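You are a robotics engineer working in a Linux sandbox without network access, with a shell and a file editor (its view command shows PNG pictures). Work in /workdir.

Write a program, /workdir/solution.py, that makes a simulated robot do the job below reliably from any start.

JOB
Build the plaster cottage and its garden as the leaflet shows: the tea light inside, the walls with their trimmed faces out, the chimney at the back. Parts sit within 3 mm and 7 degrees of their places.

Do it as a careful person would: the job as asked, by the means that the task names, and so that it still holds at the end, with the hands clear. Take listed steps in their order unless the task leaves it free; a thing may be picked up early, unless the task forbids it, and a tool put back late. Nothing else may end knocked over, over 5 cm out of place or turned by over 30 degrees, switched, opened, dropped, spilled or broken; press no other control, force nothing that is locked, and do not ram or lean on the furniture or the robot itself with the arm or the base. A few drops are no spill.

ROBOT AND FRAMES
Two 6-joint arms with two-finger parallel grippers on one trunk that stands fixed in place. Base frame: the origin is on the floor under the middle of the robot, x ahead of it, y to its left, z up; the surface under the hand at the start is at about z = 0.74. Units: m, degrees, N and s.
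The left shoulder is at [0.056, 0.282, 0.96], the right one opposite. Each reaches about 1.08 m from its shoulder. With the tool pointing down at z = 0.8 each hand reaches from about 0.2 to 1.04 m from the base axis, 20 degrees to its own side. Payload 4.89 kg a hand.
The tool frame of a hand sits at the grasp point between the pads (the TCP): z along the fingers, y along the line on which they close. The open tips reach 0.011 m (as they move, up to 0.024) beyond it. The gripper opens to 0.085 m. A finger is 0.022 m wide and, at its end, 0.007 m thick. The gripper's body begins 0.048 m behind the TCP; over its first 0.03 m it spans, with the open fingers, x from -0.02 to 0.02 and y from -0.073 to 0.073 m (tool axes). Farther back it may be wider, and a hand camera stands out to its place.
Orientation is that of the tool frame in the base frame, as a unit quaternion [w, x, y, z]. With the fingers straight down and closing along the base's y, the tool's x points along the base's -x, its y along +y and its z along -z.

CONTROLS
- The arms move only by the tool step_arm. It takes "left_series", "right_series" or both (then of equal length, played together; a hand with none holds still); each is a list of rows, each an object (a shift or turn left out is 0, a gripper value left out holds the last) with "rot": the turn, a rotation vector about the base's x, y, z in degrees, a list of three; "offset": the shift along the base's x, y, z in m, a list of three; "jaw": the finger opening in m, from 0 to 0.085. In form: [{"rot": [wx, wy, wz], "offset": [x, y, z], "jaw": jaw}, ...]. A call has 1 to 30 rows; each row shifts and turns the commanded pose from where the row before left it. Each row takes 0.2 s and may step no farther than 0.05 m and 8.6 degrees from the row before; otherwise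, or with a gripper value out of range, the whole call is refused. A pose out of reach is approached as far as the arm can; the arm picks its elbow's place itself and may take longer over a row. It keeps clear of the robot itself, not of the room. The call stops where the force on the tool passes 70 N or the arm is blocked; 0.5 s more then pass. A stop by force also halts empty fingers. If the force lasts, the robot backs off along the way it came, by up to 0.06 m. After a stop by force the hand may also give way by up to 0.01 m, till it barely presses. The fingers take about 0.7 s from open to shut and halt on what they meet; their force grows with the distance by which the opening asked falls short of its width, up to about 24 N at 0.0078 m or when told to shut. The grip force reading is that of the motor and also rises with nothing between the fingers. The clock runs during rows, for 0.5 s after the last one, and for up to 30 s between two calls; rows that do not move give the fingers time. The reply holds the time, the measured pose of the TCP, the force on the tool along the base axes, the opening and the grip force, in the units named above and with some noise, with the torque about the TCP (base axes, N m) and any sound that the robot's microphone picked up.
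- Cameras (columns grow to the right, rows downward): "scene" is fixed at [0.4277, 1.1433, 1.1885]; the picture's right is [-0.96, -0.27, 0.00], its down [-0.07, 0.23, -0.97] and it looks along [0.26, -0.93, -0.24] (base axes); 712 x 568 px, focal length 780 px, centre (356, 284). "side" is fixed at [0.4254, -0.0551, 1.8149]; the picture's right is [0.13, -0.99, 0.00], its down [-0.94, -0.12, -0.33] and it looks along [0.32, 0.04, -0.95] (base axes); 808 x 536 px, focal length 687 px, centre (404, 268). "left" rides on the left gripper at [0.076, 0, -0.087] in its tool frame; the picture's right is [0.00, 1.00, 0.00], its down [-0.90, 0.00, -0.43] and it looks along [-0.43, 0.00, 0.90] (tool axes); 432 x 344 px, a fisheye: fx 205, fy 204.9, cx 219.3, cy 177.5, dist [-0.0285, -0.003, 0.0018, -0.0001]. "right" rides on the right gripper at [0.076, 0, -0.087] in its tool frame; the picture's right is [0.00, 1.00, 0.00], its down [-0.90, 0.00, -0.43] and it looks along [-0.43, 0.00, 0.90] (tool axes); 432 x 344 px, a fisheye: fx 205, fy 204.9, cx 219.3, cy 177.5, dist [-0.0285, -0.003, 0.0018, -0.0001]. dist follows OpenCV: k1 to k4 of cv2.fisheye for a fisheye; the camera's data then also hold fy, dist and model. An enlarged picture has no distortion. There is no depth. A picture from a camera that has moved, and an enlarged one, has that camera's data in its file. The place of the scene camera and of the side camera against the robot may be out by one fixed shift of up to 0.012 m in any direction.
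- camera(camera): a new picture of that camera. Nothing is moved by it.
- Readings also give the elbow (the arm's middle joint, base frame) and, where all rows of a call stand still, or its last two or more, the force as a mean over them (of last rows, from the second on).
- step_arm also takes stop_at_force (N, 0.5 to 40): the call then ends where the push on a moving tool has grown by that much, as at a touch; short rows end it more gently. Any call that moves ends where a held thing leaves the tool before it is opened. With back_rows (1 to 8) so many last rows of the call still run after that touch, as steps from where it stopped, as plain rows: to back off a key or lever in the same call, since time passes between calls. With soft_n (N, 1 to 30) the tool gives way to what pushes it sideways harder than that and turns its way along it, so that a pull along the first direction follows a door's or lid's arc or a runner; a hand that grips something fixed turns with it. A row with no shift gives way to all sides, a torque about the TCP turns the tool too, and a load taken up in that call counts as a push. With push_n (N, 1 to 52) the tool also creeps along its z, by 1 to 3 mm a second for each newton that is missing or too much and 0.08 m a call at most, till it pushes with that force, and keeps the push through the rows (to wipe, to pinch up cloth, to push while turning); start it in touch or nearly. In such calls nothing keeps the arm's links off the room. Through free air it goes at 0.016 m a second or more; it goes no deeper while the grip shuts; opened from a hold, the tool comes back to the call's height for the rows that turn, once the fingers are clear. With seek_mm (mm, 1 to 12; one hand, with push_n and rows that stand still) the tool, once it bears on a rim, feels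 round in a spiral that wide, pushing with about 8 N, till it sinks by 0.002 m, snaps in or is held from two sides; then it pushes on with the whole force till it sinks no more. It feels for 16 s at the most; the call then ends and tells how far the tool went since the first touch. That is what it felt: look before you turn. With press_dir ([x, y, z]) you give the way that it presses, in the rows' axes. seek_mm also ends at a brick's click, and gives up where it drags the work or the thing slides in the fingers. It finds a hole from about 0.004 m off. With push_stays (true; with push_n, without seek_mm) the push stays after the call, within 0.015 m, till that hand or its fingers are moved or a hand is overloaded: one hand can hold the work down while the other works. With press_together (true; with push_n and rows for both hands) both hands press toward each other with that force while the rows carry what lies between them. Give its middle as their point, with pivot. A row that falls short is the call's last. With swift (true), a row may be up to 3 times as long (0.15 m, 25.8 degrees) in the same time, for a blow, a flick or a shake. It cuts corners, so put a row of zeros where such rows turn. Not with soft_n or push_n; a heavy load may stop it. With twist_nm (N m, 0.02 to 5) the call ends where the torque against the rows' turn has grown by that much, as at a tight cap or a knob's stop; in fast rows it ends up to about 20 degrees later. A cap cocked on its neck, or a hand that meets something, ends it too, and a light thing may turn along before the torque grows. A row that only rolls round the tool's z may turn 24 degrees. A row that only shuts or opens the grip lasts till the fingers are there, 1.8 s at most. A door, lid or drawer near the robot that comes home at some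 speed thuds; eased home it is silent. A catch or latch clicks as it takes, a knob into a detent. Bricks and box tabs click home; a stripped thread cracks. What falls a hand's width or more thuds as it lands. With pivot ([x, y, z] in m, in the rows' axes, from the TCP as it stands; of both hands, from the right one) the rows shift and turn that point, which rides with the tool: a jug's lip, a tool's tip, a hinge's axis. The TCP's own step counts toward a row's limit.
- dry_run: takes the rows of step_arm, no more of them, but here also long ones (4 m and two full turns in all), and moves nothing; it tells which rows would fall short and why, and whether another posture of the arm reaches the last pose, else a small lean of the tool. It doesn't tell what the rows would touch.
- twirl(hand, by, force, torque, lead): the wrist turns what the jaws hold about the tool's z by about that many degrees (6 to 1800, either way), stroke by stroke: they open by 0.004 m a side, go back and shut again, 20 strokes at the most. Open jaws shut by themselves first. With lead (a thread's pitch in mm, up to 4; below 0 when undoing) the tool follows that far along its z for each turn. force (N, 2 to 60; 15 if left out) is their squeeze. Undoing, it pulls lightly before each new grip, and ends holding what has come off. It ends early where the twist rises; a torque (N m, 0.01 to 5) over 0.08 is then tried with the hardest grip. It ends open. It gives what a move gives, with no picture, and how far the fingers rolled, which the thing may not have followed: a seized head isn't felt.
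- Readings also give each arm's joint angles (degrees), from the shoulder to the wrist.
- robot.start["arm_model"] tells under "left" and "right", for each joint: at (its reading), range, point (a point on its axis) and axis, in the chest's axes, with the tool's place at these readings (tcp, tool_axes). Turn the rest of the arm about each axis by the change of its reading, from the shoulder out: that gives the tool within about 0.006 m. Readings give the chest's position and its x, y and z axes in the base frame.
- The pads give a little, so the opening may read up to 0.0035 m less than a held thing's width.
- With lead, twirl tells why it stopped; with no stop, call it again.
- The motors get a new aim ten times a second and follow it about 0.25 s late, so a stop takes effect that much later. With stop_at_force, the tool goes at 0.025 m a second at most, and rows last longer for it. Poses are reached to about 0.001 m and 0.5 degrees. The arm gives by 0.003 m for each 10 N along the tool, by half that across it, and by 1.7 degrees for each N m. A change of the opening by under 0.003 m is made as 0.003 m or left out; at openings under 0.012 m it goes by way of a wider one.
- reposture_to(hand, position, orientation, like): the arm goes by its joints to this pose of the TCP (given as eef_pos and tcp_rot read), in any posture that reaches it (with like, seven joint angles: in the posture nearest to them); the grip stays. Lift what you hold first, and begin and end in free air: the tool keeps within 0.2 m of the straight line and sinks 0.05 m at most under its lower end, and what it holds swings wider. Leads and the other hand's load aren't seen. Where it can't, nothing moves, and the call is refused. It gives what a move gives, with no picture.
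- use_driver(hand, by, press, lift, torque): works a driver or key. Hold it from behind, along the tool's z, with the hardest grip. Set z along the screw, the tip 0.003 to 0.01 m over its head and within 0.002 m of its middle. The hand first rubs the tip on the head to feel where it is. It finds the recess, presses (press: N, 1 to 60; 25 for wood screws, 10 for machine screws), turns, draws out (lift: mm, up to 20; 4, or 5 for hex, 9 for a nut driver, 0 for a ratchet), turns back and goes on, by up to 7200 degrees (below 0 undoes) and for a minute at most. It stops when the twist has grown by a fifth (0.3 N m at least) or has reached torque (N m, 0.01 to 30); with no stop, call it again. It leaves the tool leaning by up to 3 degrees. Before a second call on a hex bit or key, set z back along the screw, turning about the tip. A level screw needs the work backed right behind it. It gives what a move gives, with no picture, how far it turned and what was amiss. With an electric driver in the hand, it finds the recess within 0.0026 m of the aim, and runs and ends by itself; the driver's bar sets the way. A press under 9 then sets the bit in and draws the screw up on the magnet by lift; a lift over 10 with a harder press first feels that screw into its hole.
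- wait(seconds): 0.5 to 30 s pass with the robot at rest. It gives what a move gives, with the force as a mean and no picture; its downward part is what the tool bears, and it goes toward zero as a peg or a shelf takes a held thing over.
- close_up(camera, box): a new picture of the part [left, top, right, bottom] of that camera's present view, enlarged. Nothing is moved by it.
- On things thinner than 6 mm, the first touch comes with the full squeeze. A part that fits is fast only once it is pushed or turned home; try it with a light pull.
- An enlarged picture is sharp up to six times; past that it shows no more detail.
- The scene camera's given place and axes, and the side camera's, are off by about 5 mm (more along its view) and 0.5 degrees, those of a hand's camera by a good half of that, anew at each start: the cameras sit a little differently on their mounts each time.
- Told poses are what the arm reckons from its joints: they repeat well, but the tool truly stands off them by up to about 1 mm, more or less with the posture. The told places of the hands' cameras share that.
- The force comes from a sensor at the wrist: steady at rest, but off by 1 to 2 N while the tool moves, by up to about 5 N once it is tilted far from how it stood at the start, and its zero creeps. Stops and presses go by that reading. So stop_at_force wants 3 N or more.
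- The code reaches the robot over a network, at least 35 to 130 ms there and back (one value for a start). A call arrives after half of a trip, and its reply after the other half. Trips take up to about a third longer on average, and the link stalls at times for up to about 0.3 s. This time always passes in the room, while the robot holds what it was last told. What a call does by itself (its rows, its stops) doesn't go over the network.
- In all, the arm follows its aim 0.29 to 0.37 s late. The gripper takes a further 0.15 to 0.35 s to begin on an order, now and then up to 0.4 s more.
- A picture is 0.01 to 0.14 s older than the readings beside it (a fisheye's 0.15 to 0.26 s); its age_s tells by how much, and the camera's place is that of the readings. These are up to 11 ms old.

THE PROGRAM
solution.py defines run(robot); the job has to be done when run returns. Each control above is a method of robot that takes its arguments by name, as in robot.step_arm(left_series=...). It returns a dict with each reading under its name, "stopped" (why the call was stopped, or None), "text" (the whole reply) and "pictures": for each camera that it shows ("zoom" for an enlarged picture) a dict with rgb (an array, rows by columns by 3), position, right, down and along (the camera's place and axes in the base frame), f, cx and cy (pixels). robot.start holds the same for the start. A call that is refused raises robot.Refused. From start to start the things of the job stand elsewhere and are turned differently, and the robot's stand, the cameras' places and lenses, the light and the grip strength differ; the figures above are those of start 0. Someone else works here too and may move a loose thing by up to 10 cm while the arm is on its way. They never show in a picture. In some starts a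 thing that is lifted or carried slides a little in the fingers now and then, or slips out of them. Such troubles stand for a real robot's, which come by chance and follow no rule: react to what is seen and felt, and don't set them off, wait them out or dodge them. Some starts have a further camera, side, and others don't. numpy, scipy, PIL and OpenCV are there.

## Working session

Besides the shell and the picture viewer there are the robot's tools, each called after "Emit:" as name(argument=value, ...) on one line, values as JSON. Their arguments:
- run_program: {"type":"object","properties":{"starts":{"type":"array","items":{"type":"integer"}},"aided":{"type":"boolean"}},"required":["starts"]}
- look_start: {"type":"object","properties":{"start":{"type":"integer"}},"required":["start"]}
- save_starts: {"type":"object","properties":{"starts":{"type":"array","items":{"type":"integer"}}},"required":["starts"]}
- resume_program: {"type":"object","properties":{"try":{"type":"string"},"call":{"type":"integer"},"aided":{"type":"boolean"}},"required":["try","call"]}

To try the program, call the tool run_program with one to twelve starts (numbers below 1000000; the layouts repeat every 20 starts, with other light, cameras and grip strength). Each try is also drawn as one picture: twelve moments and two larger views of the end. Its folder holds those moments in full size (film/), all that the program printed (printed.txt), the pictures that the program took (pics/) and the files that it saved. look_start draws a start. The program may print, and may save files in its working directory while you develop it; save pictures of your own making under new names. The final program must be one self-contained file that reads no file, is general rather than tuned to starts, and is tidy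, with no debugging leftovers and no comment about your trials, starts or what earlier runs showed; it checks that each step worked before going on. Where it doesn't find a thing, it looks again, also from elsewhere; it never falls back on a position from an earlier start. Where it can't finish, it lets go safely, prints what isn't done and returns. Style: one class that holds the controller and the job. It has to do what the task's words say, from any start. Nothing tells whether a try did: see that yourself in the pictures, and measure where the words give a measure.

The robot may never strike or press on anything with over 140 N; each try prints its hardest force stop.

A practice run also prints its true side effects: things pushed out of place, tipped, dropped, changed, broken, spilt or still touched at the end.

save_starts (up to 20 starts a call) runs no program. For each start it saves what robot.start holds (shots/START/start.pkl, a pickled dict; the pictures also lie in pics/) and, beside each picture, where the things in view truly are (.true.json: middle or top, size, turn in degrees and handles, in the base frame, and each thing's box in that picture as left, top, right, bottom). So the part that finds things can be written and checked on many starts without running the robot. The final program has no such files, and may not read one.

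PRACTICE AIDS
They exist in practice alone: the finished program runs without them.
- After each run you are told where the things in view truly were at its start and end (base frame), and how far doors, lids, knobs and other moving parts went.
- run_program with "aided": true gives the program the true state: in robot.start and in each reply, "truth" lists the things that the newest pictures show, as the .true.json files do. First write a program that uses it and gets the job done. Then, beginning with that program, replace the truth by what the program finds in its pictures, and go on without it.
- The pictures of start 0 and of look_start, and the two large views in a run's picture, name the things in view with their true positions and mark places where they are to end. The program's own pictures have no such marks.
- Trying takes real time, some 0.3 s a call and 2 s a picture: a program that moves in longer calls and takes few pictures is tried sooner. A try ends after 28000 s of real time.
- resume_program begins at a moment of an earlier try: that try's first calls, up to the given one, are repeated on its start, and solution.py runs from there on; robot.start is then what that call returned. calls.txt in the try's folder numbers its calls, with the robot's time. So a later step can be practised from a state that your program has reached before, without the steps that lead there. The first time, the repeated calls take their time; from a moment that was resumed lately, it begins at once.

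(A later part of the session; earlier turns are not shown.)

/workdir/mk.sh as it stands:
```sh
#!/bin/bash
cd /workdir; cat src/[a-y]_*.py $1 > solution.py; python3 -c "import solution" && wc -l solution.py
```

Emit:
run_program(starts=[152,153,154,155,156,157,158,159,160,161,162,170])

```text
start 152: the program ran to its end; ended at 666 s after 385 calls; force stops 0; side effects: none; picture: runs/051_start152/film.png
truly, at the start (base frame, m): garden base middle [0.825, -0.122, 0.748], turned -89.0 degrees; door gable middle [0.843, 0.224, 0.797], turned -70.0 degrees; heart gable middle [0.881, 0.118, 0.797], turned -70.0 degrees; window wall middle [0.782, 0.202, 0.776], turned -70.0 degrees; picket fence middle [0.721, 0.18, 0.768], turned -70.0 degrees; window wall middle [0.82, 0.097, 0.776], turned -70.0 degrees; picket fence middle [0.758, 0.075, 0.768], turned -70.0 degrees; cottage roof middle [0.986, -0.615, 0.78], turned 168.0 degrees; chimney middle [0.978, -0.432, 0.754], turned 175.0 degrees; battery tea light middle [0.671, -0.156, 0.758], turned 124.0 degrees; garden tree middle [0.88, -0.303, 0.772], turned -10.0 degrees; garden tree middle [0.901, -0.489, 0.772], turned -160.0 degrees; toadstool middle [0.956, -0.009, 0.758], turned 135.0 degrees; pond frog middle [0.848, -0.405, 0.746], turned 142.0 degrees; gift bow cast middle [0.727, 0.421, 0.746], turned -75.0 degrees; panel rack middle [0.801, 0.149, 0.748], turned -70.0 degrees
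truly, at the end (base frame, m): garden base middle [0.826, -0.123, 0.748], turned -89.0 degrees; door gable middle [0.814, -0.124, 0.797], turned -89.0 degrees; heart gable middle [0.894, -0.122, 0.797], turned 91.0 degrees; window wall middle [0.853, -0.088, 0.776], turned -178.0 degrees; picket fence middle [0.757, -0.177, 0.768], turned -89.0 degrees; window wall middle [0.854, -0.158, 0.776], turned 1.0 degrees; picket fence middle [0.755, -0.073, 0.768], turned -89.0 degrees; cottage roof middle [0.855, -0.123, 0.835], turned -89.0 degrees; chimney middle [0.888, -0.123, 0.879], turned -178.0 degrees; battery tea light middle [0.854, -0.122, 0.765], turned 125.0 degrees; garden tree middle [0.876, -0.036, 0.78], turned 51.0 degrees; garden tree middle [0.88, -0.208, 0.78], turned -54.0 degrees; toadstool middle [0.802, -0.043, 0.766], turned 47.0 degrees; pond frog middle [0.809, -0.201, 0.758], turned -91.0 degrees
The cottage and its garden are built.

start 153: the program ran to its end; ended at 341 s after 185 calls; force stops 0; side effects: none; picture: runs/051_start153/film.png
truly, at the start (base frame, m): garden base middle [0.788, -0.072, 0.748], turned 118.0 degrees; door gable middle [0.733, 0.312, 0.797], turned -72.0 degrees; heart gable middle [0.768, 0.206, 0.797], turned -72.0 degrees; window wall middle [0.672, 0.292, 0.776], turned -72.0 degrees; picket fence middle [0.61, 0.272, 0.768], turned -72.0 degrees; window wall middle [0.707, 0.185, 0.776], turned -72.0 degrees; picket fence middle [0.645, 0.165, 0.768], turned -72.0 degrees; cottage roof middle [0.952, -0.312, 0.78], turned -160.0 degrees; chimney middle [0.778, -0.362, 0.754], turned -14.0 degrees; battery tea light middle [0.609, 0.011, 0.758], turned -51.0 degrees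; garden tree middle [0.611, -0.272, 0.772], turned 170.0 degrees; garden tree middle [0.632, -0.349, 0.772], turned -79.0 degrees; toadstool middle [0.586, -0.17, 0.758], turned 50.0 degrees; pond frog middle [0.78, -0.256, 0.746], turned 63.0 degrees; panel rack middle [0.689, 0.239, 0.748], turned -72.0 degrees; gift bow cast middle [0.677, 0.521, 0.746], turned -75.0 degrees
truly, at the end (base frame, m): garden base middle [0.788, -0.072, 0.748], turned 118.0 degrees; door gable middle [0.798, -0.067, 0.798], turned 118.0 degrees; heart gable middle [0.727, -0.104, 0.797], turned -62.0 degrees; window wall middle [0.779, -0.116, 0.776], turned 28.0 degrees; picket fence middle [0.609, 0.271, 0.768], turned -71.0 degrees; window wall middle [0.707, 0.181, 0.782], turned -71.0 degrees; picket fence middle [0.645, 0.164, 0.768], turned -71.0 degrees; cottage roof middle [0.952, -0.312, 0.78], turned -160.0 degrees; chimney middle [0.778, -0.362, 0.754], turned -14.0 degrees; battery tea light middle [0.763, -0.085, 0.766], turned -55.0 degrees; garden tree middle [0.611, -0.272, 0.772], turned 170.0 degrees; garden tree middle [0.632, -0.349, 0.772], turned -79.0 degrees; toadstool middle [0.586, -0.17, 0.758], turned 50.0 degrees; pond frog middle [0.78, -0.256, 0.746], turned 63.0 degrees
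tea light: the light isn't where it was
left wall: the arm was stopped in row 5 (left hand): the held thing left the tool; the commanded pose is now the measured one
right wall: no wall can be reached
right wall: no wall can be reached
right wall: no wall can be reached
right wall: no wall can be reached
right wall: no wall can be reached
right wall: no wall can be reached
right wall: no wall can be reached
Not done: right wall, roof, chimney, left tree, right tree, frog, toadstool, left fence, right fence

start 154: the program ran to its end; ended at 667 s after 392 calls; force stops 0; side effects: none; picture: runs/051_start154/film.png
truly, at the start (base frame, m): garden base middle [0.856, -0.243, 0.748], turned -86.0 degrees; door gable middle [0.914, 0.096, 0.797], turned -110.0 degrees; heart gable middle [0.875, -0.009, 0.797], turned -110.0 degrees; window wall middle [0.853, 0.119, 0.776], turned -110.0 degrees; picket fence middle [0.792, 0.142, 0.768], turned -110.0 degrees; window wall middle [0.814, 0.014, 0.776], turned -110.0 degrees; picket fence middle [0.753, 0.036, 0.768], turned -110.0 degrees; cottage roof middle [0.854, -0.567, 0.78], turned -180.0 degrees; chimney middle [0.877, -0.722, 0.754], turned -4.0 degrees; battery tea light middle [0.651, -0.265, 0.758], turned 174.0 degrees; garden tree middle [0.943, -0.399, 0.772], turned 79.0 degrees; garden tree middle [1.039, -0.421, 0.772], turned -152.0 degrees; toadstool middle [0.655, -0.4, 0.758], turned 93.0 degrees; pond frog middle [0.674, -0.51, 0.746], turned 148.0 degrees; panel rack middle [0.834, 0.066, 0.748], turned -110.0 degrees; gift bow cast middle [0.727, 0.321, 0.746], turned -75.0 degrees
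truly, at the end (base frame, m): garden base middle [0.856, -0.243, 0.748], turned -86.0 degrees; door gable middle [0.844, -0.244, 0.797], turned -87.0 degrees; heart gable middle [0.925, -0.238, 0.797], turned 94.0 degrees; window wall middle [0.887, -0.276, 0.776], turned 4.0 degrees; picket fence middle [0.791, -0.3, 0.768], turned -86.0 degrees; window wall middle [0.882, -0.206, 0.776], turned -176.0 degrees; picket fence middle [0.783, -0.196, 0.768], turned -86.0 degrees; cottage roof middle [0.885, -0.241, 0.835], turned -86.0 degrees; chimney middle [0.918, -0.239, 0.878], turned 94.0 degrees; battery tea light middle [0.885, -0.24, 0.765], turned 178.0 degrees; garden tree middle [0.902, -0.153, 0.78], turned 9.0 degrees; garden tree middle [0.914, -0.325, 0.78], turned -59.0 degrees; toadstool middle [0.829, -0.164, 0.766], turned 22.0 degrees; pond frog middle [0.843, -0.321, 0.758], turned -88.0 degrees
The cottage and its garden are built.

start 155: the program ran to its end; ended at 654 s after 360 calls; force stops 0; side effects: none; picture: runs/051_start155/film.png
truly, at the start (base frame, m): garden base middle [0.82, -0.072, 0.748], turned -87.0 degrees; door gable middle [0.871, 0.241, 0.797], turned -102.0 degrees; heart gable middle [0.849, 0.131, 0.797], turned -102.0 degrees; window wall middle [0.808, 0.254, 0.776], turned -102.0 degrees; picket fence middle [0.744, 0.267, 0.768], turned -102.0 degrees; window wall middle [0.785, 0.144, 0.776], turned -102.0 degrees; picket fence middle [0.721, 0.157, 0.768], turned -102.0 degrees; cottage roof middle [0.854, -0.277, 0.78], turned -163.0 degrees; chimney middle [0.953, -0.407, 0.754], turned 46.0 degrees; battery tea light middle [0.673, -0.037, 0.758], turned 57.0 degrees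; garden tree middle [0.656, -0.119, 0.772], turned -59.0 degrees; garden tree middle [0.687, -0.243, 0.772], turned 179.0 degrees; toadstool middle [0.652, 0.081, 0.758], turned 45.0 degrees; pond frog middle [0.735, -0.356, 0.746], turned 45.0 degrees; panel rack middle [0.796, 0.199, 0.748], turned -102.0 degrees; gift bow cast middle [0.727, 0.521, 0.746], turned -75.0 degrees
truly, at the end (base frame, m): garden base middle [0.82, -0.071, 0.748], turned -87.0 degrees; door gable middle [0.808, -0.071, 0.797], turned -87.0 degrees; heart gable middle [0.888, -0.067, 0.797], turned 93.0 degrees; window wall middle [0.846, -0.034, 0.776], turned -177.0 degrees; picket fence middle [0.753, -0.128, 0.768], turned -87.0 degrees; window wall middle [0.85, -0.104, 0.776], turned 3.0 degrees; picket fence middle [0.748, -0.024, 0.768], turned -87.0 degrees; cottage roof middle [0.848, -0.069, 0.835], turned -87.0 degrees; chimney middle [0.882, -0.068, 0.878], turned 93.0 degrees; battery tea light middle [0.848, -0.07, 0.765], turned 60.0 degrees; garden tree middle [0.868, 0.018, 0.78], turned -101.0 degrees; garden tree middle [0.877, -0.155, 0.78], turned -103.0 degrees; toadstool middle [0.794, 0.008, 0.766], turned -72.0 degrees; pond frog middle [0.805, -0.149, 0.758], turned -90.0 degrees
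The cottage and its garden are built.

start 156: the program ran to its end; ended at 781 s after 406 calls; force stops 0; side effects: none; picture: runs/051_start156/film.png
truly, at the start (base frame, m): garden base middle [0.776, -0.105, 0.748], turned -90.0 degrees; door gable middle [0.784, 0.204, 0.797], turned -101.0 degrees; heart gable middle [0.762, 0.095, 0.797], turned -101.0 degrees; window wall middle [0.72, 0.217, 0.776], turned -101.0 degrees; picket fence middle [0.656, 0.23, 0.768], turned -101.0 degrees; window wall middle [0.699, 0.107, 0.776], turned -101.0 degrees; picket fence middle [0.635, 0.12, 0.768], turned -101.0 degrees; cottage roof middle [0.774, -0.398, 0.78], turned -43.0 degrees; chimney middle [0.798, -0.524, 0.754], turned 135.0 degrees; battery tea light middle [0.615, 0.005, 0.758], turned 95.0 degrees; garden tree middle [0.595, -0.447, 0.772], turned -100.0 degrees; garden tree middle [0.699, -0.279, 0.772], turned -81.0 degrees; toadstool middle [0.648, -0.333, 0.758], turned -95.0 degrees; pond frog middle [0.571, -0.118, 0.746], turned -40.0 degrees; panel rack middle [0.709, 0.162, 0.748], turned -101.0 degrees; gift bow cast middle [0.627, 0.471, 0.746], turned -75.0 degrees
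truly, at the end (base frame, m): garden base middle [0.777, -0.106, 0.748], turned -91.0 degrees; door gable middle [0.765, -0.106, 0.797], turned -90.0 degrees; heart gable middle [0.845, -0.107, 0.797], turned 89.0 degrees; window wall middle [0.805, -0.07, 0.776], turned 179.0 degrees; picket fence middle [0.706, -0.157, 0.768], turned -91.0 degrees; window wall middle [0.805, -0.141, 0.776], turned -1.0 degrees; picket fence middle [0.708, -0.052, 0.768], turned -91.0 degrees; cottage roof middle [0.806, -0.106, 0.835], turned -91.0 degrees; chimney middle [0.84, -0.106, 0.878], turned 179.0 degrees; battery tea light middle [0.805, -0.106, 0.765], turned 79.0 degrees; garden tree middle [0.83, -0.021, 0.78], turned -22.0 degrees; garden tree middle [0.829, -0.193, 0.78], turned -7.0 degrees; toadstool middle [0.755, -0.025, 0.766], turned 173.0 degrees; pond frog middle [0.758, -0.181, 0.758], turned -94.0 degrees; gift bow cast middle [0.627, 0.471, 0.746], turned -75.0 degrees; mini sanding block middle [0.56, 0.69, 0.748], turned -78.0 degrees
The cottage and its garden are built.

start 157: the program ran to its end; ended at 625 s after 362 calls; force stops 0; side effects: none; picture: runs/051_start157/film.png
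truly, at the start (base frame, m): garden base middle [0.692, -0.237, 0.748], turned -84.0 degrees; door gable middle [0.652, 0.177, 0.797], turned -77.0 degrees; heart gable middle [0.677, 0.068, 0.797], turned -77.0 degrees; window wall middle [0.589, 0.163, 0.776], turned -77.0 degrees; picket fence middle [0.525, 0.149, 0.768], turned -77.0 degrees; window wall middle [0.613, 0.054, 0.776], turned -77.0 degrees; picket fence middle [0.55, 0.039, 0.768], turned -77.0 degrees; cottage roof middle [0.563, -0.642, 0.78], turned 95.0 degrees; chimney middle [0.812, -0.428, 0.754], turned -158.0 degrees; battery tea light middle [0.541, -0.162, 0.758], turned -104.0 degrees; garden tree middle [0.742, -0.449, 0.772], turned 39.0 degrees; garden tree middle [0.671, -0.577, 0.772], turned 15.0 degrees; toadstool middle [0.528, -0.293, 0.758], turned 159.0 degrees; pond frog middle [0.644, -0.455, 0.746], turned -170.0 degrees; panel rack middle [0.601, 0.108, 0.748], turned -77.0 degrees; gift bow cast middle [0.577, 0.371, 0.746], turned -75.0 degrees
truly, at the end (base frame, m): garden base middle [0.693, -0.237, 0.748], turned -84.0 degrees; door gable middle [0.681, -0.238, 0.797], turned -85.0 degrees; heart gable middle [0.76, -0.229, 0.797], turned 96.0 degrees; window wall middle [0.717, -0.199, 0.776], turned -174.0 degrees; picket fence middle [0.617, -0.193, 0.768], turned -84.0 degrees; window wall middle [0.725, -0.269, 0.776], turned 6.0 degrees; picket fence middle [0.629, -0.297, 0.768], turned -84.0 degrees; cottage roof middle [0.719, -0.234, 0.835], turned -84.0 degrees; chimney middle [0.753, -0.231, 0.878], turned -174.0 degrees; battery tea light middle [0.721, -0.234, 0.765], turned -112.0 degrees; garden tree middle [0.754, -0.316, 0.78], turned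 0.0 degrees; garden tree middle [0.734, -0.145, 0.78], turned -23.0 degrees; toadstool middle [0.661, -0.16, 0.766], turned 67.0 degrees; pond frog middle [0.683, -0.316, 0.758], turned -86.0 degrees; mini sanding block middle [0.51, 0.59, 0.748], turned -78.0 degrees; gift butterfly cast middle [0.577, 0.46, 0.746], turned -110.0 degrees
toadstool: the toadstool isn't where it was
The cottage and its garden are built.

start 158: the program ran to its end; ended at 645 s after 370 calls; force stops 0; side effects: none; picture: runs/051_start158/film.png
truly, at the start (base frame, m): garden base middle [0.758, -0.1, 0.748], turned 89.0 degrees; door gable middle [0.729, 0.226, 0.797], turned -115.0 degrees; heart gable middle [0.682, 0.124, 0.797], turned -115.0 degrees; window wall middle [0.67, 0.253, 0.776], turned -115.0 degrees; picket fence middle [0.611, 0.28, 0.768], turned -115.0 degrees; window wall middle [0.623, 0.151, 0.776], turned -115.0 degrees; picket fence middle [0.564, 0.178, 0.768], turned -115.0 degrees; cottage roof middle [0.691, -0.331, 0.78], turned 118.0 degrees; chimney middle [0.75, -0.468, 0.754], turned 136.0 degrees; battery tea light middle [0.571, 0.015, 0.758], turned -150.0 degrees; garden tree middle [0.568, -0.487, 0.772], turned 141.0 degrees; garden tree middle [0.785, -0.589, 0.772], turned 81.0 degrees; toadstool middle [0.579, -0.074, 0.758], turned 153.0 degrees; pond frog middle [0.568, -0.169, 0.746], turned -161.0 degrees; panel rack middle [0.646, 0.202, 0.748], turned -115.0 degrees; gift heart cast middle [0.711, 0.473, 0.746], turned -50.0 degrees
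truly, at the end (base frame, m): garden base middle [0.756, -0.105, 0.748], turned 89.0 degrees; door gable middle [0.769, -0.105, 0.797], turned 89.0 degrees; heart gable middle [0.688, -0.104, 0.797], turned -91.0 degrees; window wall middle [0.729, -0.069, 0.776], turned 179.0 degrees; picket fence middle [0.827, -0.054, 0.768], turned 89.0 degrees; window wall middle [0.728, -0.139, 0.776], turned -1.0 degrees; picket fence middle [0.825, -0.158, 0.768], turned 89.0 degrees; cottage roof middle [0.728, -0.105, 0.835], turned 89.0 degrees; chimney middle [0.694, -0.105, 0.879], turned 179.0 degrees; battery tea light middle [0.728, -0.105, 0.765], turned -149.0 degrees; garden tree middle [0.703, -0.19, 0.78], turned -100.0 degrees; garden tree middle [0.706, -0.018, 0.78], turned 82.0 degrees; toadstool middle [0.778, -0.185, 0.766], turned -135.0 degrees; pond frog middle [0.776, -0.028, 0.758], turned 87.0 degrees; gift bow cast middle [0.627, 0.471, 0.746], turned -75.0 degrees; gift butterfly cast middle [0.627, 0.56, 0.746], turned -110.0 degrees
right tree: the tree isn't where it was
The cottage and its garden are built.

start 159: the program ran to its end; ended at 582 s after 356 calls; force stops 0; side effects: none; picture: runs/051_start159/film.png
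truly, at the start (base frame, m): garden base middle [0.774, -0.2, 0.748], turned -10.0 degrees; door gable middle [0.796, 0.196, 0.797], turned -99.0 degrees; heart gable middle [0.778, 0.086, 0.797], turned -99.0 degrees; window wall middle [0.732, 0.206, 0.776], turned -99.0 degrees; picket fence middle [0.668, 0.217, 0.768], turned -99.0 degrees; window wall middle [0.714, 0.096, 0.776], turned -99.0 degrees; picket fence middle [0.65, 0.106, 0.768], turned -99.0 degrees; cottage roof middle [0.826, -0.554, 0.78], turned -105.0 degrees; chimney middle [0.9, -0.426, 0.754], turned 93.0 degrees; battery tea light middle [0.688, -0.041, 0.758], turned -118.0 degrees; garden tree middle [0.846, -0.378, 0.772], turned -152.0 degrees; garden tree middle [0.72, -0.345, 0.772], turned 11.0 degrees; toadstool middle [0.6, -0.389, 0.758], turned 82.0 degrees; pond frog middle [0.852, -0.007, 0.746], turned 16.0 degrees; panel rack middle [0.723, 0.151, 0.748], turned -99.0 degrees; gift bow cast middle [0.677, 0.421, 0.746], turned -75.0 degrees
truly, at the end (base frame, m): garden base middle [0.774, -0.199, 0.748], turned -12.0 degrees; door gable middle [0.771, -0.211, 0.797], turned -12.0 degrees; heart gable middle [0.788, -0.133, 0.797], turned 168.0 degrees; window wall middle [0.814, -0.179, 0.776], turned 78.0 degrees; picket fence middle [0.81, -0.278, 0.768], turned -12.0 degrees; window wall middle [0.745, -0.165, 0.776], turned -102.0 degrees; picket fence middle [0.708, -0.257, 0.768], turned -12.0 degrees; cottage roof middle [0.779, -0.171, 0.835], turned -12.0 degrees; chimney middle [0.786, -0.138, 0.879], turned 78.0 degrees; battery tea light middle [0.78, -0.171, 0.765], turned -127.0 degrees; garden tree middle [0.869, -0.167, 0.78], turned -134.0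 degrees; garden tree middle [0.7, -0.131, 0.78], turned -1.0 degrees; toadstool middle [0.691, -0.204, 0.766], turned 85.0 degrees; pond frog middle [0.848, -0.235, 0.758], turned -15.0 degrees; mini sanding block middle [0.61, 0.64, 0.748], turned -78.0 degrees
The cottage and its garden are built.

start 160: the program ran to its end; ended at 655 s after 409 calls; force stops 0; side effects: none; picture: runs/051_start160/film.png
truly, at the start (base frame, m): garden base middle [0.825, -0.091, 0.748], turned -87.0 degrees; door gable middle [0.822, 0.287, 0.797], turned -61.0 degrees; heart gable middle [0.875, 0.188, 0.797], turned -61.0 degrees; window wall middle [0.765, 0.256, 0.776], turned -61.0 degrees; picket fence middle [0.708, 0.224, 0.768], turned -61.0 degrees; window wall middle [0.818, 0.157, 0.776], turned -61.0 degrees; picket fence middle [0.761, 0.126, 0.768], turned -61.0 degrees; cottage roof middle [0.745, -0.31, 0.78], turned -84.0 degrees; chimney middle [0.971, -0.479, 0.754], turned 64.0 degrees; battery tea light middle [0.667, 0.021, 0.758], turned -141.0 degrees; garden tree middle [0.65, -0.17, 0.772], turned 34.0 degrees; garden tree middle [0.671, -0.455, 0.772], turned -132.0 degrees; toadstool middle [0.626, -0.246, 0.758], turned -36.0 degrees; pond frog middle [0.652, -0.059, 0.746], turned 97.0 degrees; panel rack middle [0.792, 0.206, 0.748], turned -61.0 degrees; gift bow cast middle [0.727, 0.471, 0.746], turned -75.0 degrees
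truly, at the end (base frame, m): garden base middle [0.824, -0.091, 0.748], turned -88.0 degrees; door gable middle [0.811, -0.092, 0.797], turned -88.0 degrees; heart gable middle [0.892, -0.089, 0.797], turned 92.0 degrees; window wall middle [0.851, -0.055, 0.776], turned -178.0 degrees; picket fence middle [0.756, -0.146, 0.768], turned -87.0 degrees; window wall middle [0.853, -0.125, 0.776], turned 2.0 degrees; picket fence middle [0.751, -0.042, 0.768], turned -87.0 degrees; cottage roof middle [0.852, -0.091, 0.834], turned -88.0 degrees; chimney middle [0.886, -0.089, 0.878], turned 93.0 degrees; battery tea light middle [0.852, -0.09, 0.765], turned -153.0 degrees; garden tree middle [0.879, -0.175, 0.78], turned 112.0 degrees; garden tree middle [0.872, -0.003, 0.78], turned -54.0 degrees; toadstool middle [0.799, -0.012, 0.766], turned -118.0 degrees; pond frog middle [0.809, -0.171, 0.758], turned -89.0 degrees
The cottage and its garden are built.

start 161: the program ran to its end; ended at 641 s after 370 calls; force stops 0; side effects: none; picture: runs/051_start161/film.png
truly, at the start (base frame, m): garden base middle [0.868, -0.186, 0.748], turned 96.0 degrees; door gable middle [0.892, 0.119, 0.797], turned -95.0 degrees; heart gable middle [0.882, 0.007, 0.797], turned -95.0 degrees; window wall middle [0.827, 0.124, 0.776], turned -95.0 degrees; picket fence middle [0.762, 0.13, 0.768], turned -95.0 degrees; window wall middle [0.817, 0.013, 0.776], turned -95.0 degrees; picket fence middle [0.752, 0.019, 0.768], turned -95.0 degrees; cottage roof middle [0.876, -0.421, 0.78], turned 4.0 degrees; chimney middle [0.946, -0.525, 0.754], turned -87.0 degrees; battery tea light middle [0.712, -0.134, 0.758], turned -131.0 degrees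; garden tree middle [0.734, -0.359, 0.772], turned -173.0 degrees; garden tree middle [0.763, -0.523, 0.772], turned 166.0 degrees; toadstool middle [0.682, -0.063, 0.758], turned -173.0 degrees; pond frog middle [0.725, -0.292, 0.746], turned 75.0 degrees; panel rack middle [0.822, 0.069, 0.748], turned -95.0 degrees; gift bow cast middle [0.727, 0.371, 0.746], turned -75.0 degrees
truly, at the end (base frame, m): garden base middle [0.868, -0.187, 0.748], turned 96.0 degrees; door gable middle [0.88, -0.186, 0.797], turned 96.0 degrees; heart gable middle [0.8, -0.194, 0.797], turned -83.0 degrees; window wall middle [0.837, -0.154, 0.776], turned -174.0 degrees; picket fence middle [0.932, -0.128, 0.768], turned 96.0 degrees; window wall middle [0.844, -0.225, 0.776], turned 6.0 degrees; picket fence middle [0.942, -0.231, 0.768], turned 96.0 degrees; cottage roof middle [0.84, -0.19, 0.835], turned 96.0 degrees; chimney middle [0.807, -0.194, 0.879], turned -85.0 degrees; battery tea light middle [0.841, -0.19, 0.765], turned -140.0 degrees; garden tree middle [0.824, -0.278, 0.78], turned -92.0 degrees; garden tree middle [0.807, -0.107, 0.78], turned 112.0 degrees; toadstool middle [0.898, -0.264, 0.766], turned -92.0 degrees; pond frog middle [0.878, -0.106, 0.758], turned 93.0 degrees
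The cottage and its garden are built.

start 162: the program ran to its end; ended at 558 s after 330 calls; force stops 0; side effects: none; picture: runs/051_start162/film.png
truly, at the start (base frame, m): garden base middle [0.756, -0.179, 0.748], turned -76.0 degrees; door gable middle [0.722, 0.157, 0.797], turned -80.0 degrees; heart gable middle [0.741, 0.047, 0.797], turned -80.0 degrees; window wall middle [0.658, 0.146, 0.776], turned -80.0 degrees; picket fence middle [0.594, 0.135, 0.768], turned -80.0 degrees; window wall middle [0.677, 0.036, 0.776], turned -80.0 degrees; picket fence middle [0.613, 0.024, 0.768], turned -80.0 degrees; cottage roof middle [0.687, -0.58, 0.78], turned 108.0 degrees; chimney middle [0.82, -0.482, 0.754], turned 11.0 degrees; battery tea light middle [0.595, -0.108, 0.758], turned -57.0 degrees; garden tree middle [0.886, -0.52, 0.772], turned 89.0 degrees; garden tree middle [0.939, -0.513, 0.772], turned 78.0 degrees; toadstool middle [0.894, -0.449, 0.758], turned -104.0 degrees; pond frog middle [0.598, -0.22, 0.746], turned -32.0 degrees; panel rack middle [0.668, 0.091, 0.748], turned -80.0 degrees; gift bow cast middle [0.677, 0.371, 0.746], turned -75.0 degrees
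truly, at the end (base frame, m): garden base middle [0.756, -0.179, 0.748], turned -76.0 degrees; door gable middle [0.744, -0.182, 0.797], turned -76.0 degrees; heart gable middle [0.822, -0.163, 0.797], turned 104.0 degrees; window wall middle [0.775, -0.139, 0.776], turned -166.0 degrees; picket fence middle [0.676, -0.146, 0.768], turned -76.0 degrees; window wall middle [0.791, -0.206, 0.776], turned 14.0 degrees; picket fence middle [0.7, -0.247, 0.768], turned -76.0 degrees; cottage roof middle [0.782, -0.173, 0.834], turned -76.0 degrees; chimney middle [0.815, -0.165, 0.878], turned 14.0 degrees; battery tea light middle [0.784, -0.173, 0.765], turned -58.0 degrees; garden tree middle [0.786, -0.084, 0.78], turned 43.0 degrees; garden tree middle [0.826, -0.251, 0.78], turned -178.0 degrees; toadstool middle [0.715, -0.107, 0.766], turned -180.0 degrees; pond frog middle [0.756, -0.258, 0.758], turned -78.0 degrees; mini sanding block middle [0.61, 0.59, 0.748], turned -78.0 degrees
The cottage and its garden are built.

start 170: the program ran to its end; ended at 478 s after 328 calls; force stops 0; side effects: none; picture: runs/051_start170/film.png
truly, at the start (base frame, m): garden base middle [0.834, -0.211, 0.748], turned -90.0 degrees; door gable middle [0.9, 0.146, 0.797], turned -104.0 degrees; heart gable middle [0.873, 0.038, 0.797], turned -104.0 degrees; window wall middle [0.837, 0.162, 0.776], turned -104.0 degrees; picket fence middle [0.774, 0.178, 0.768], turned -104.0 degrees; window wall middle [0.81, 0.054, 0.776], turned -104.0 degrees; picket fence middle [0.747, 0.07, 0.768], turned -104.0 degrees; cottage roof middle [0.7, -0.41, 0.78], turned -2.0 degrees; chimney middle [0.844, -0.403, 0.754], turned -58.0 degrees;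 battery tea light middle [0.649, -0.261, 0.758], turned 170.0 degrees; garden tree middle [0.74, -0.544, 0.772], turned -69.0 degrees; garden tree middle [0.624, -0.535, 0.772], turned -122.0 degrees; toadstool middle [0.638, 0.058, 0.758], turned 94.0 degrees; pond frog middle [0.581, -0.271, 0.746], turned 95.0 degrees; gift bow cast middle [0.677, 0.371, 0.746], turned -75.0 degrees; panel rack middle [0.824, 0.108, 0.748], turned -104.0 degrees
truly, at the end (base frame, m): garden base middle [0.833, -0.214, 0.748], turned -90.0 degrees; door gable middle [0.821, -0.215, 0.803], turned -90.0 degrees; heart gable middle [0.902, -0.214, 0.797], turned 90.0 degrees; window wall middle [0.837, 0.162, 0.776], turned -104.0 degrees; picket fence middle [0.774, 0.178, 0.768], turned -104.0 degrees; window wall middle [0.81, 0.054, 0.776], turned -104.0 degrees; picket fence middle [0.747, 0.07, 0.768], turned -104.0 degrees; cottage roof middle [0.7, -0.41, 0.78], turned -2.0 degrees; chimney middle [0.844, -0.403, 0.754], turned -58.0 degrees; battery tea light middle [0.862, -0.214, 0.766], turned 171.0 degrees; garden tree middle [0.74, -0.544, 0.772], turned -69.0 degrees; garden tree middle [0.624, -0.535, 0.772], turned -122.0 degrees; toadstool middle [0.638, 0.058, 0.758], turned 94.0 degrees; pond frog middle [0.581, -0.271, 0.746], turned 95.0 degrees; mini sanding block middle [0.61, 0.59, 0.748], turned -78.0 degrees
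front gable: the door gable isn't where it was
front gable: the arm fell short
front gable: the arm fell short
front gable: the arm fell short
front gable: the arm fell short
front gable: the arm fell short
front gable: the arm fell short
Not done: front gable, left wall, right wall, roof, chimney, left tree, right tree, frog, toadstool, left fence, right fence
```

View /workdir/runs/051_start153/film.png

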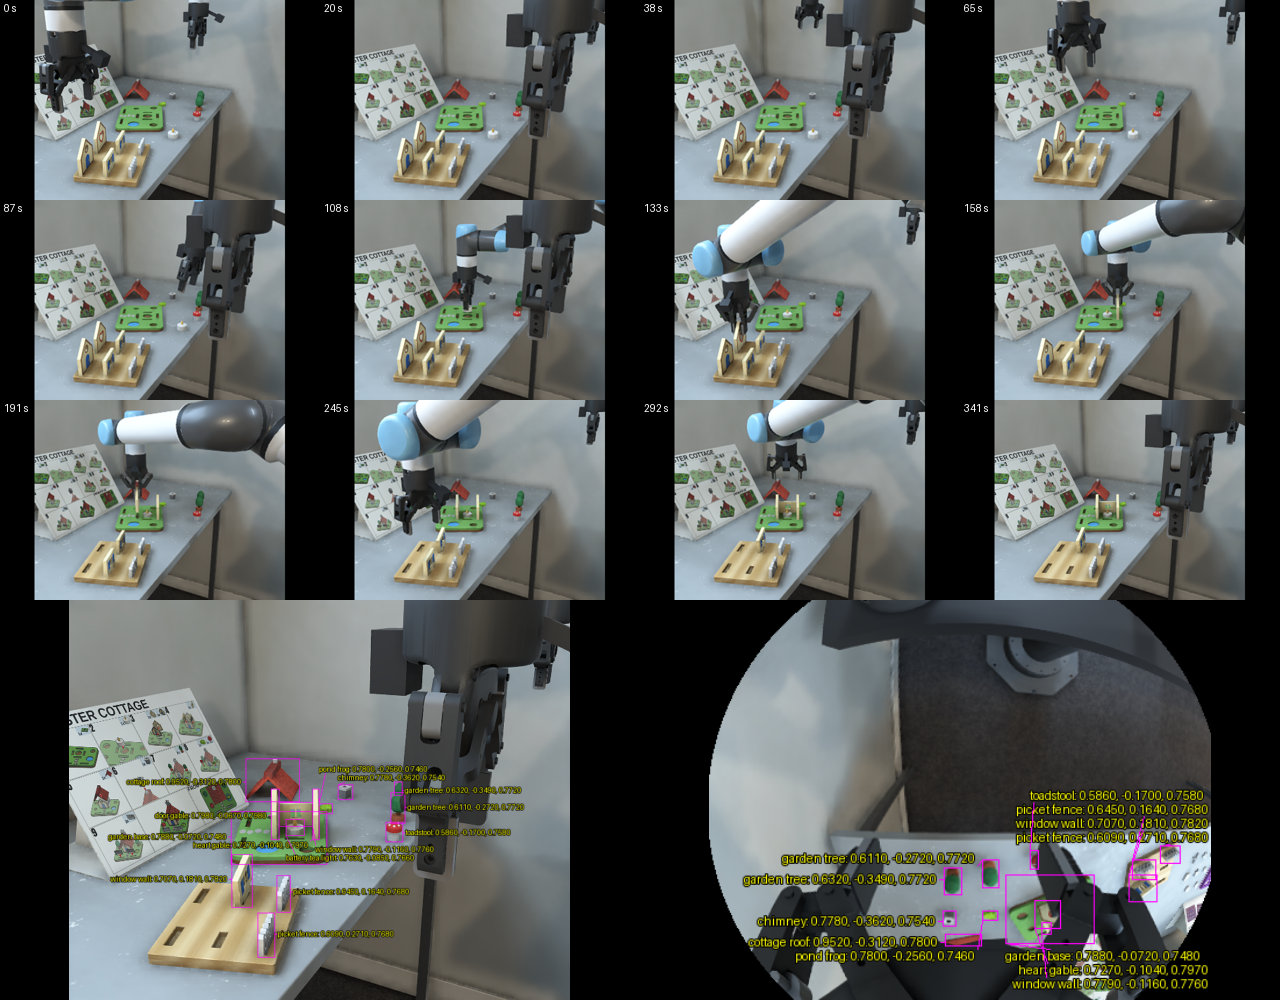

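```bash
cd /workdir && ls runs/051_start153 runs/051_start153/film; ls runs/051_start153/pics | tail -20; tail -60 runs/051_start153/calls.txt | tr '\n' ';'; cat pm.py
```

```text
runs/051_start153:
calls.txt
film
film.png
pics
printed.txt
solution.py

runs/051_start153/film:
00_0s.png
01_20s.png
02_38s.png
03_65s.png
04_87s.png
05_108s.png
06_133s.png
07_158s.png
08_191s.png
09_245s.png
10_292s.png
11_341s.png
155_zoom.json
155_zoom.png
157_zoom.json
157_zoom.png
168_zoom.json
168_zoom.png
171_zoom.json
171_zoom.png
173_zoom.json
173_zoom.png
176_zoom.json
176_zoom.png
178_zoom.json
178_zoom.png
186_zoom.json
186_zoom.png
188_zoom.json
188_zoom.png
202_zoom.json
202_zoom.png
126 205.2 s step_arm;127 205.3 s close_up;128 207.6 s step_arm;129 207.7 s close_up;130 210.1 s step_arm;131 210.1 s close_up;132 212.6 s step_arm;133 213.7 s step_arm;134 219.3 s step_arm;135 220.4 s step_arm;136 221.7 s step_arm;137 223.2 s step_arm;138 224.8 s wait;139 226.1 s step_arm;140 227.9 s step_arm;141 228.0 s close_up;142 231.5 s step_arm;143 231.5 s close_up;144 234.4 s step_arm;145 234.5 s close_up;146 244.6 s step_arm;147 244.7 s close_up;148 247.2 s step_arm;149 247.3 s close_up;150 250.0 s step_arm;151 251.1 s step_arm;152 256.7 s step_arm;153 257.8 s step_arm;154 259.0 s step_arm;155 263.4 s step_arm;156 263.4 s close_up;157 264.9 s step_arm;158 264.9 s close_up;159 266.2 s step_arm;160 267.2 s step_arm;161 268.3 s step_arm;162 269.3 s step_arm;163 270.4 s step_arm;164 277.1 s step_arm;165 283.7 s step_arm;166 286.0 s step_arm;167 287.2 s step_arm;168 288.9 s step_arm;169 292.4 s step_arm;170 292.4 s close_up;171 297.5 s wait;172 299.0 s step_arm;173 303.8 s wait;174 305.2 s step_arm;175 310.2 s wait;176 311.7 s step_arm;177 316.6 s wait;178 318.1 s step_arm;179 323.1 s wait;180 324.3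 s step_arm;181 329.3 s wait;182 330.6 s step_arm;183 335.2 s wait;184 336.4 s step_arm;185 340.7 s step_arm;import cv2,numpy as np,glob,sys
d,a,b=sys.argv[1],int(sys.argv[2]),int(sys.argv[3])
fs=[f for f in sorted(glob.glob(f'runs/{d}/pics/*zoom.png')) if a<=int(f.split('/')[-1][:3])<=b]
ims=[cv2.imread(f) for f in fs]
for i,f in zip(ims,fs): cv2.putText(i,f.split('/')[-1][:3],(5,20),0,.7,(0,255,255),2)
while len(ims)%4: ims.append(ims[0]*0)
cv2.imwrite('m.png',np.vstack([np.hstack(ims[k:k+4]) for k in range(0,len(ims),4)]))
```

```bash
cd /workdir && python3 pm.py 051_start153 150 202 && python3 -c "
import cv2; m=cv2.imread('m.png'); print(m.shape); cv2.imwrite('m.png',cv2.resize(m,None,fx=0.75,fy=0.75,interpolation=cv2.INTER_AREA))"; cat src/f_plan.py
```

```text
(1296, 1728, 3)


# ---------------------------------------------------------------- choosing grips

# Ways to take each kind: the point between the pads (mm), the turn of the line on which they close (degrees from y),
# the width, how far the tips reach past the point and how far the pads may sit to one side (mm), and a handicap.
GABLE_GRIPS = [((0, 0, 66), 0, 10, 14, 0, 0), ((20, 0, 56), 0, 10, 12, 0, 0.4), ((-20, 0, 56), 0, 10, 12, 0, 0.4)]
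GRIPS = {
    "door gable": GABLE_GRIPS,
    "heart gable": GABLE_GRIPS,
    "wall": [((0, 0, 42), 0, 10, 11, 0, 0), ((16, 0, 44), 0, 10, 11, 0, 0.4), ((-16, 0, 44), 0, 10, 11, 0, 0.4)],
    "fence": [((0, 0, 26), 0, 8, 10, 0, 0), ((13, 0, 26), 0, 8, 10, 0, 0.4), ((-13, 0, 26), 0, 8, 10, 0, 0.4),
              ((0, 0, 26), 90, 61, 8, 3, 2)],
    "roof": [((0, 0, 64), 90, 22, 8, 4, 0), ((0, 18, 64), 90, 22, 8, 4, 1), ((0, -18, 64), 90, 22, 8, 4, 1)],
    "chimney": [((0, 0, 25), 0, 24.8, 8, 4, 0)],
    "light": [((0, 0, 14.5), 0, 35.5, 4.5, 6, 0)],
    "tree": [((0, 0, 42), 0, 32, 8, 5, 0)],
    "toadstool": [((0, 0, 24), 0, 32, 7, 5, 0)],
    "frog": [((0, 2.75, 6.5), 0, 28, 3, 2, 0), ((0, 0, 6.5), 90, 38.2, 3, 6.5, 1.5)],
}
# Further ways to take a fallen part: the height of the point on it, the line on which the pads close, the width.
LOW_GRIPS = {"door gable": [(42, X, 80)], "heart gable": [(42, X, 80)], "wall": [(30, X, 68), (28, UP, 56)],
             "fence": [(22, X, 61), (19.5, UP, 39)], "roof": [], "chimney": [(25, X, 24.8)], "light": [(11, X, 35.5)],
             "tree": [(40, X, 32)], "toadstool": [(24, X, 32)], "frog": [(5, X, 38.2)]}
LOW_DEPTHS, MOST_CANT = (1, 2, 3.2, 6), 20 * DEG
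LEANS = (0, *(sign * lean for lean in (5, 10, 16, 22, 28, 35, 42, 50) for sign in (1, -1)))
# A roof that no square grip reaches is fetched nearer with the pads canted on its ridge.
CANTS = {"roof": (0, 6, -6, 11, -11, 16, -16)}
PLAY, LEAST_ROOM, HOVER = 9 * MM, 1.2 * MM, 60 * MM
CHANGE_OF_HANDS, RELAY = 0.4, 5.0
# For each sort of seat: how far over it a part begins to enter, under which height it is surely in, how widely the
# hand may feel round for it (mm), and how many plain touches come first, since a spiral can twist a panel in the grip.
FITS = {"round": (8, 5.5, 4, 0), "panel": (8, 5.5, 3, 9), "fence": (8, 5.5, 3, 1), "chimney": (9, 6.5, 4, 0),
        "roof": (14, 6, 0, 0), "frog": (4, 10, 0, 0), "table": (8, 20, 0, 0)}


def make_spot(support, seat, sort, place=None):
    entry, home, seek, touches = FITS.get(sort, FITS["panel" if period(sort) else "round"])
    return Record(support=support, seat=seat, place=place, entry=entry * MM, home=home * MM, seek=seek, touches=touches)


def symmetries(kind):
    return [upright(0, 0, 0, yaw) for yaw in np.arange(0, 359 * DEG, period(kind) or 15 * DEG)]


@lru_cache(maxsize=None)
def usual_grips(kind):
    """Every grip that suits a standing part of a kind, with the tool's pose in the part's axes."""
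    own = [make_obstacle(piece + UP) for piece in SHAPES[kind].pieces]
    grips = []
    for (point, axis, width, depth, aside, handicap), cant in product(GRIPS[kind], CANTS.get(kind, [0])):
        point, width, depth = np.array(point) * MM, (width + abs(cant) * 0.15) * MM, depth * MM
        opening = width + PLAY + abs(cant) * 0.35 * MM
        yaws = (axis, axis + 180) if period(kind) > np.pi else (axis,)
        for yaw, lean, side in product(yaws, LEANS, [0] if cant else {0, aside, -aside}):
            tool = upright(*point, yaw * DEG) @ pose(turn=(cant * DEG, 0, 0)) @ pointing_down(0, lean * DEG)
            tool = tool @ pose((side * MM, 0, depth - tip_reach(width)))
            too_low = max(0.0, point[2] - depth - carry(tool, gripper(width).skin)[:, 2].min() - abs(cant) * 0.3 * MM)
            tool = shifted(tool, UP * too_low)
            skin = carry(shifted(tool, UP), gripper(opening).skin)
            if too_low < 0.4 * depth and clearance(skin, own, 0.01) > LEAST_ROOM:
                cost = handicap + 0.3 * bool(side) + 2 * too_low / depth + abs(cant)
                grips += [Record(tool=turn @ tool, width=width, opening=opening, handicap=cost, canted=bool(cant))
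                          for turn in symmetries(kind)]
    return grips


def grips_for(kind, frame):
    """The usual grips, and for a fallen part those from above with the pads' lowest corner a little under the point."""
    grips = list(usual_grips(kind))
    if tilt_of(frame) <= STANDING:
        return grips
    for (height, axis, width), sign, lean, depth in product(LOW_GRIPS[kind], (1, -1), LEANS, LOW_DEPTHS):
        across, width = frame[:3, :3] @ axis * sign, width * MM
        yaw, cant = np.arctan2(-across[0], across[1]), np.arcsin(across[2])
        point = upright(*carry(frame, UP * height * MM), yaw) @ pose(turn=X * cant)
        tool = pointing_down(0, lean * DEG)
        pad = carry(tool, gripper_pieces(width)[0])
        lowest = pad[:, 2].min()
        tool = shifted(tool, (-pad[pad[:, 2] < lowest + 8 * MM, 0].mean(), 0, -lowest - depth * MM))
        grips.append(Record(tool=invert(frame) @ point @ tool, width=width, opening=min(width + PLAY, WIDEST),
                            handicap=2 / depth, canted=False))
    return grips


def crowding(scene, hand, frame, grip):
    """The cost of the tight fit among the scene's obstacles when the part is gripped at this pose."""
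    tool = frame @ grip.tool
    key = (hand, grip.opening, (np.round(tool, 4) + 0.0).tobytes())
    if key not in scene.known:
        skin = np.vstack([gripper(grip.width).skin, gripper(grip.opening).skin])
        room = room_for(hand, tool, skin, scene.obstacles, 0.015)
        scene.known[key] = (3 * MM / room) ** 2 if room > LEAST_ROOM else np.inf
    return scene.known[key]


def best_move(scene, start, spots, limit, grips=None, hands=HANDS):
    """The cheapest hand, grip and spot for taking the part from start, if any costs less than the limit."""
    grips, best = grips or grips_for(scene.kind, start), None
    grips = [grip for grip in grips
             if abs((start @ grip.tool)[2, 1]) < np.sin(MOST_CANT) and not (grip.canted and spots[0].place)]
    if not grips:
        return None
    seats = [(spot, spot.seat @ turn) for spot in spots for turn in symmetries(scene.kind)]
    frames = np.array([start] + [spot.support.pose @ seat for spot, seat in seats])
    tools = frames[:, None] @ np.array([grip.tool for grip in grips])
    usable = (np.abs(tools[..., 2, 1]) < np.sin(MOST_CANT)) & (tools[..., 2, 2] < -np.cos(MOST_TILT))
    usable &= usable[0]
    for hand in hands:
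        strains = np.full(usable.shape, np.inf)
        strains[usable] = np.maximum(strain(hand, tools[usable]), strain(hand, shifted(tools[usable], UP * HOVER)) / 2)
        bounds = strains[0] + strains[1:] + [grip.handicap for grip in grips] + CHANGE_OF_HANDS * (hand != scene.hand)
        for j, k in zip(*np.unravel_index(np.argsort(bounds, axis=None), bounds.shape)):
            if not bounds[j, k] < limit:
                break
            cost = bounds[j, k] + crowding(scene, hand, start, grips[k])
            if cost < limit:
                cost += crowding(scene, hand, frames[j + 1], grips[k])
            if cost < limit:
                best, limit = Record(hand=hand, grip=grips[k], spot=seats[j][0], seat=seats[j][1], cost=cost), cost
    return best


def first_move(scene, start, goals, rests):
    """The move to one of the goals, or to one of the resting spots where two moves are much easier than one."""
    best, grips = best_move(scene, start, goals, np.inf), grips_for(scene.kind, start)
    limit = (best.cost if best else 200) - RELAY
    for rest in rests if limit > 0 else ():
        first = best_move(scene, start, [rest], limit, grips)
        second = first and best_move(scene, rest.support.pose @ first.seat, goals, limit - first.cost)
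        if second:
            best, limit = first, first.cost + second.cost
            best.cost = limit + RELAY
    return best
```

View /workdir/m.png

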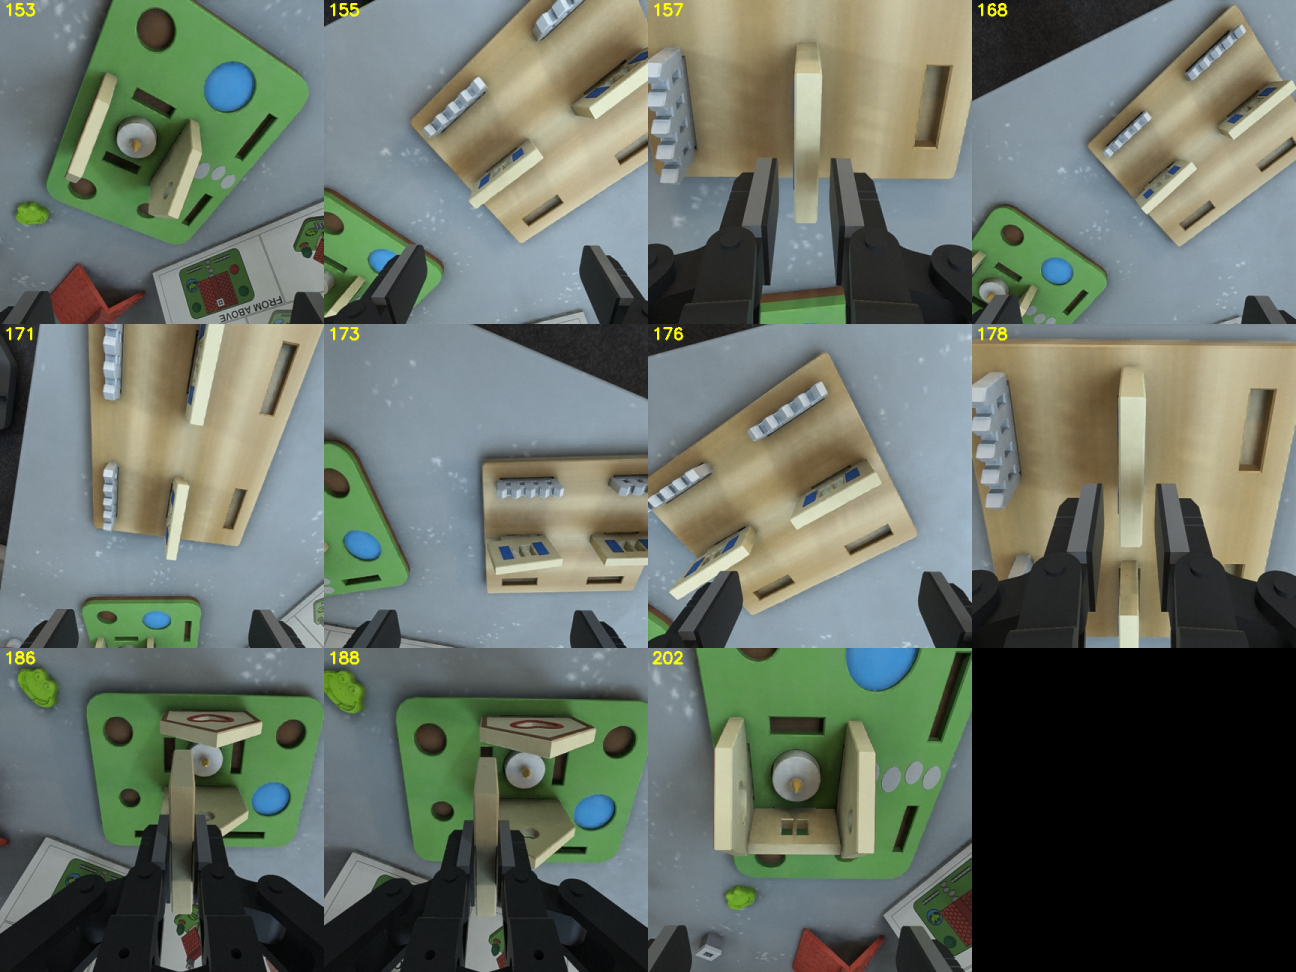

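```bash
cd /workdir && ./mk.sh z_spy.py && python3 pm.py 051_start170 60 400 && python3 -c "
import cv2; m=cv2.imread('m.png'); print(m.shape); s=1200/m.shape[1]; cv2.imwrite('m.png',cv2.resize(m[-4*432:],None,fx=s,fy=s,interpolation=cv2.INTER_AREA))"; ls runs/051_start170/pics | grep png | tail -22 | tr '\n' ' '
```

```text
2024 solution.py
(4320, 1728, 3)
146_zoom.png 152_zoom.png 156_zoom.png 162_zoom.png 171_zoom.png 184_zoom.png 186_zoom.png 192_zoom.png 194_zoom.png 197_zoom.png 199_zoom.png 201_zoom.png 228_zoom.png 230_zoom.png 257_zoom.png 259_zoom.png 285_zoom.png 287_zoom.png 314_zoom.png 316_zoom.png 342_zoom.png 344_zoom.png 
```

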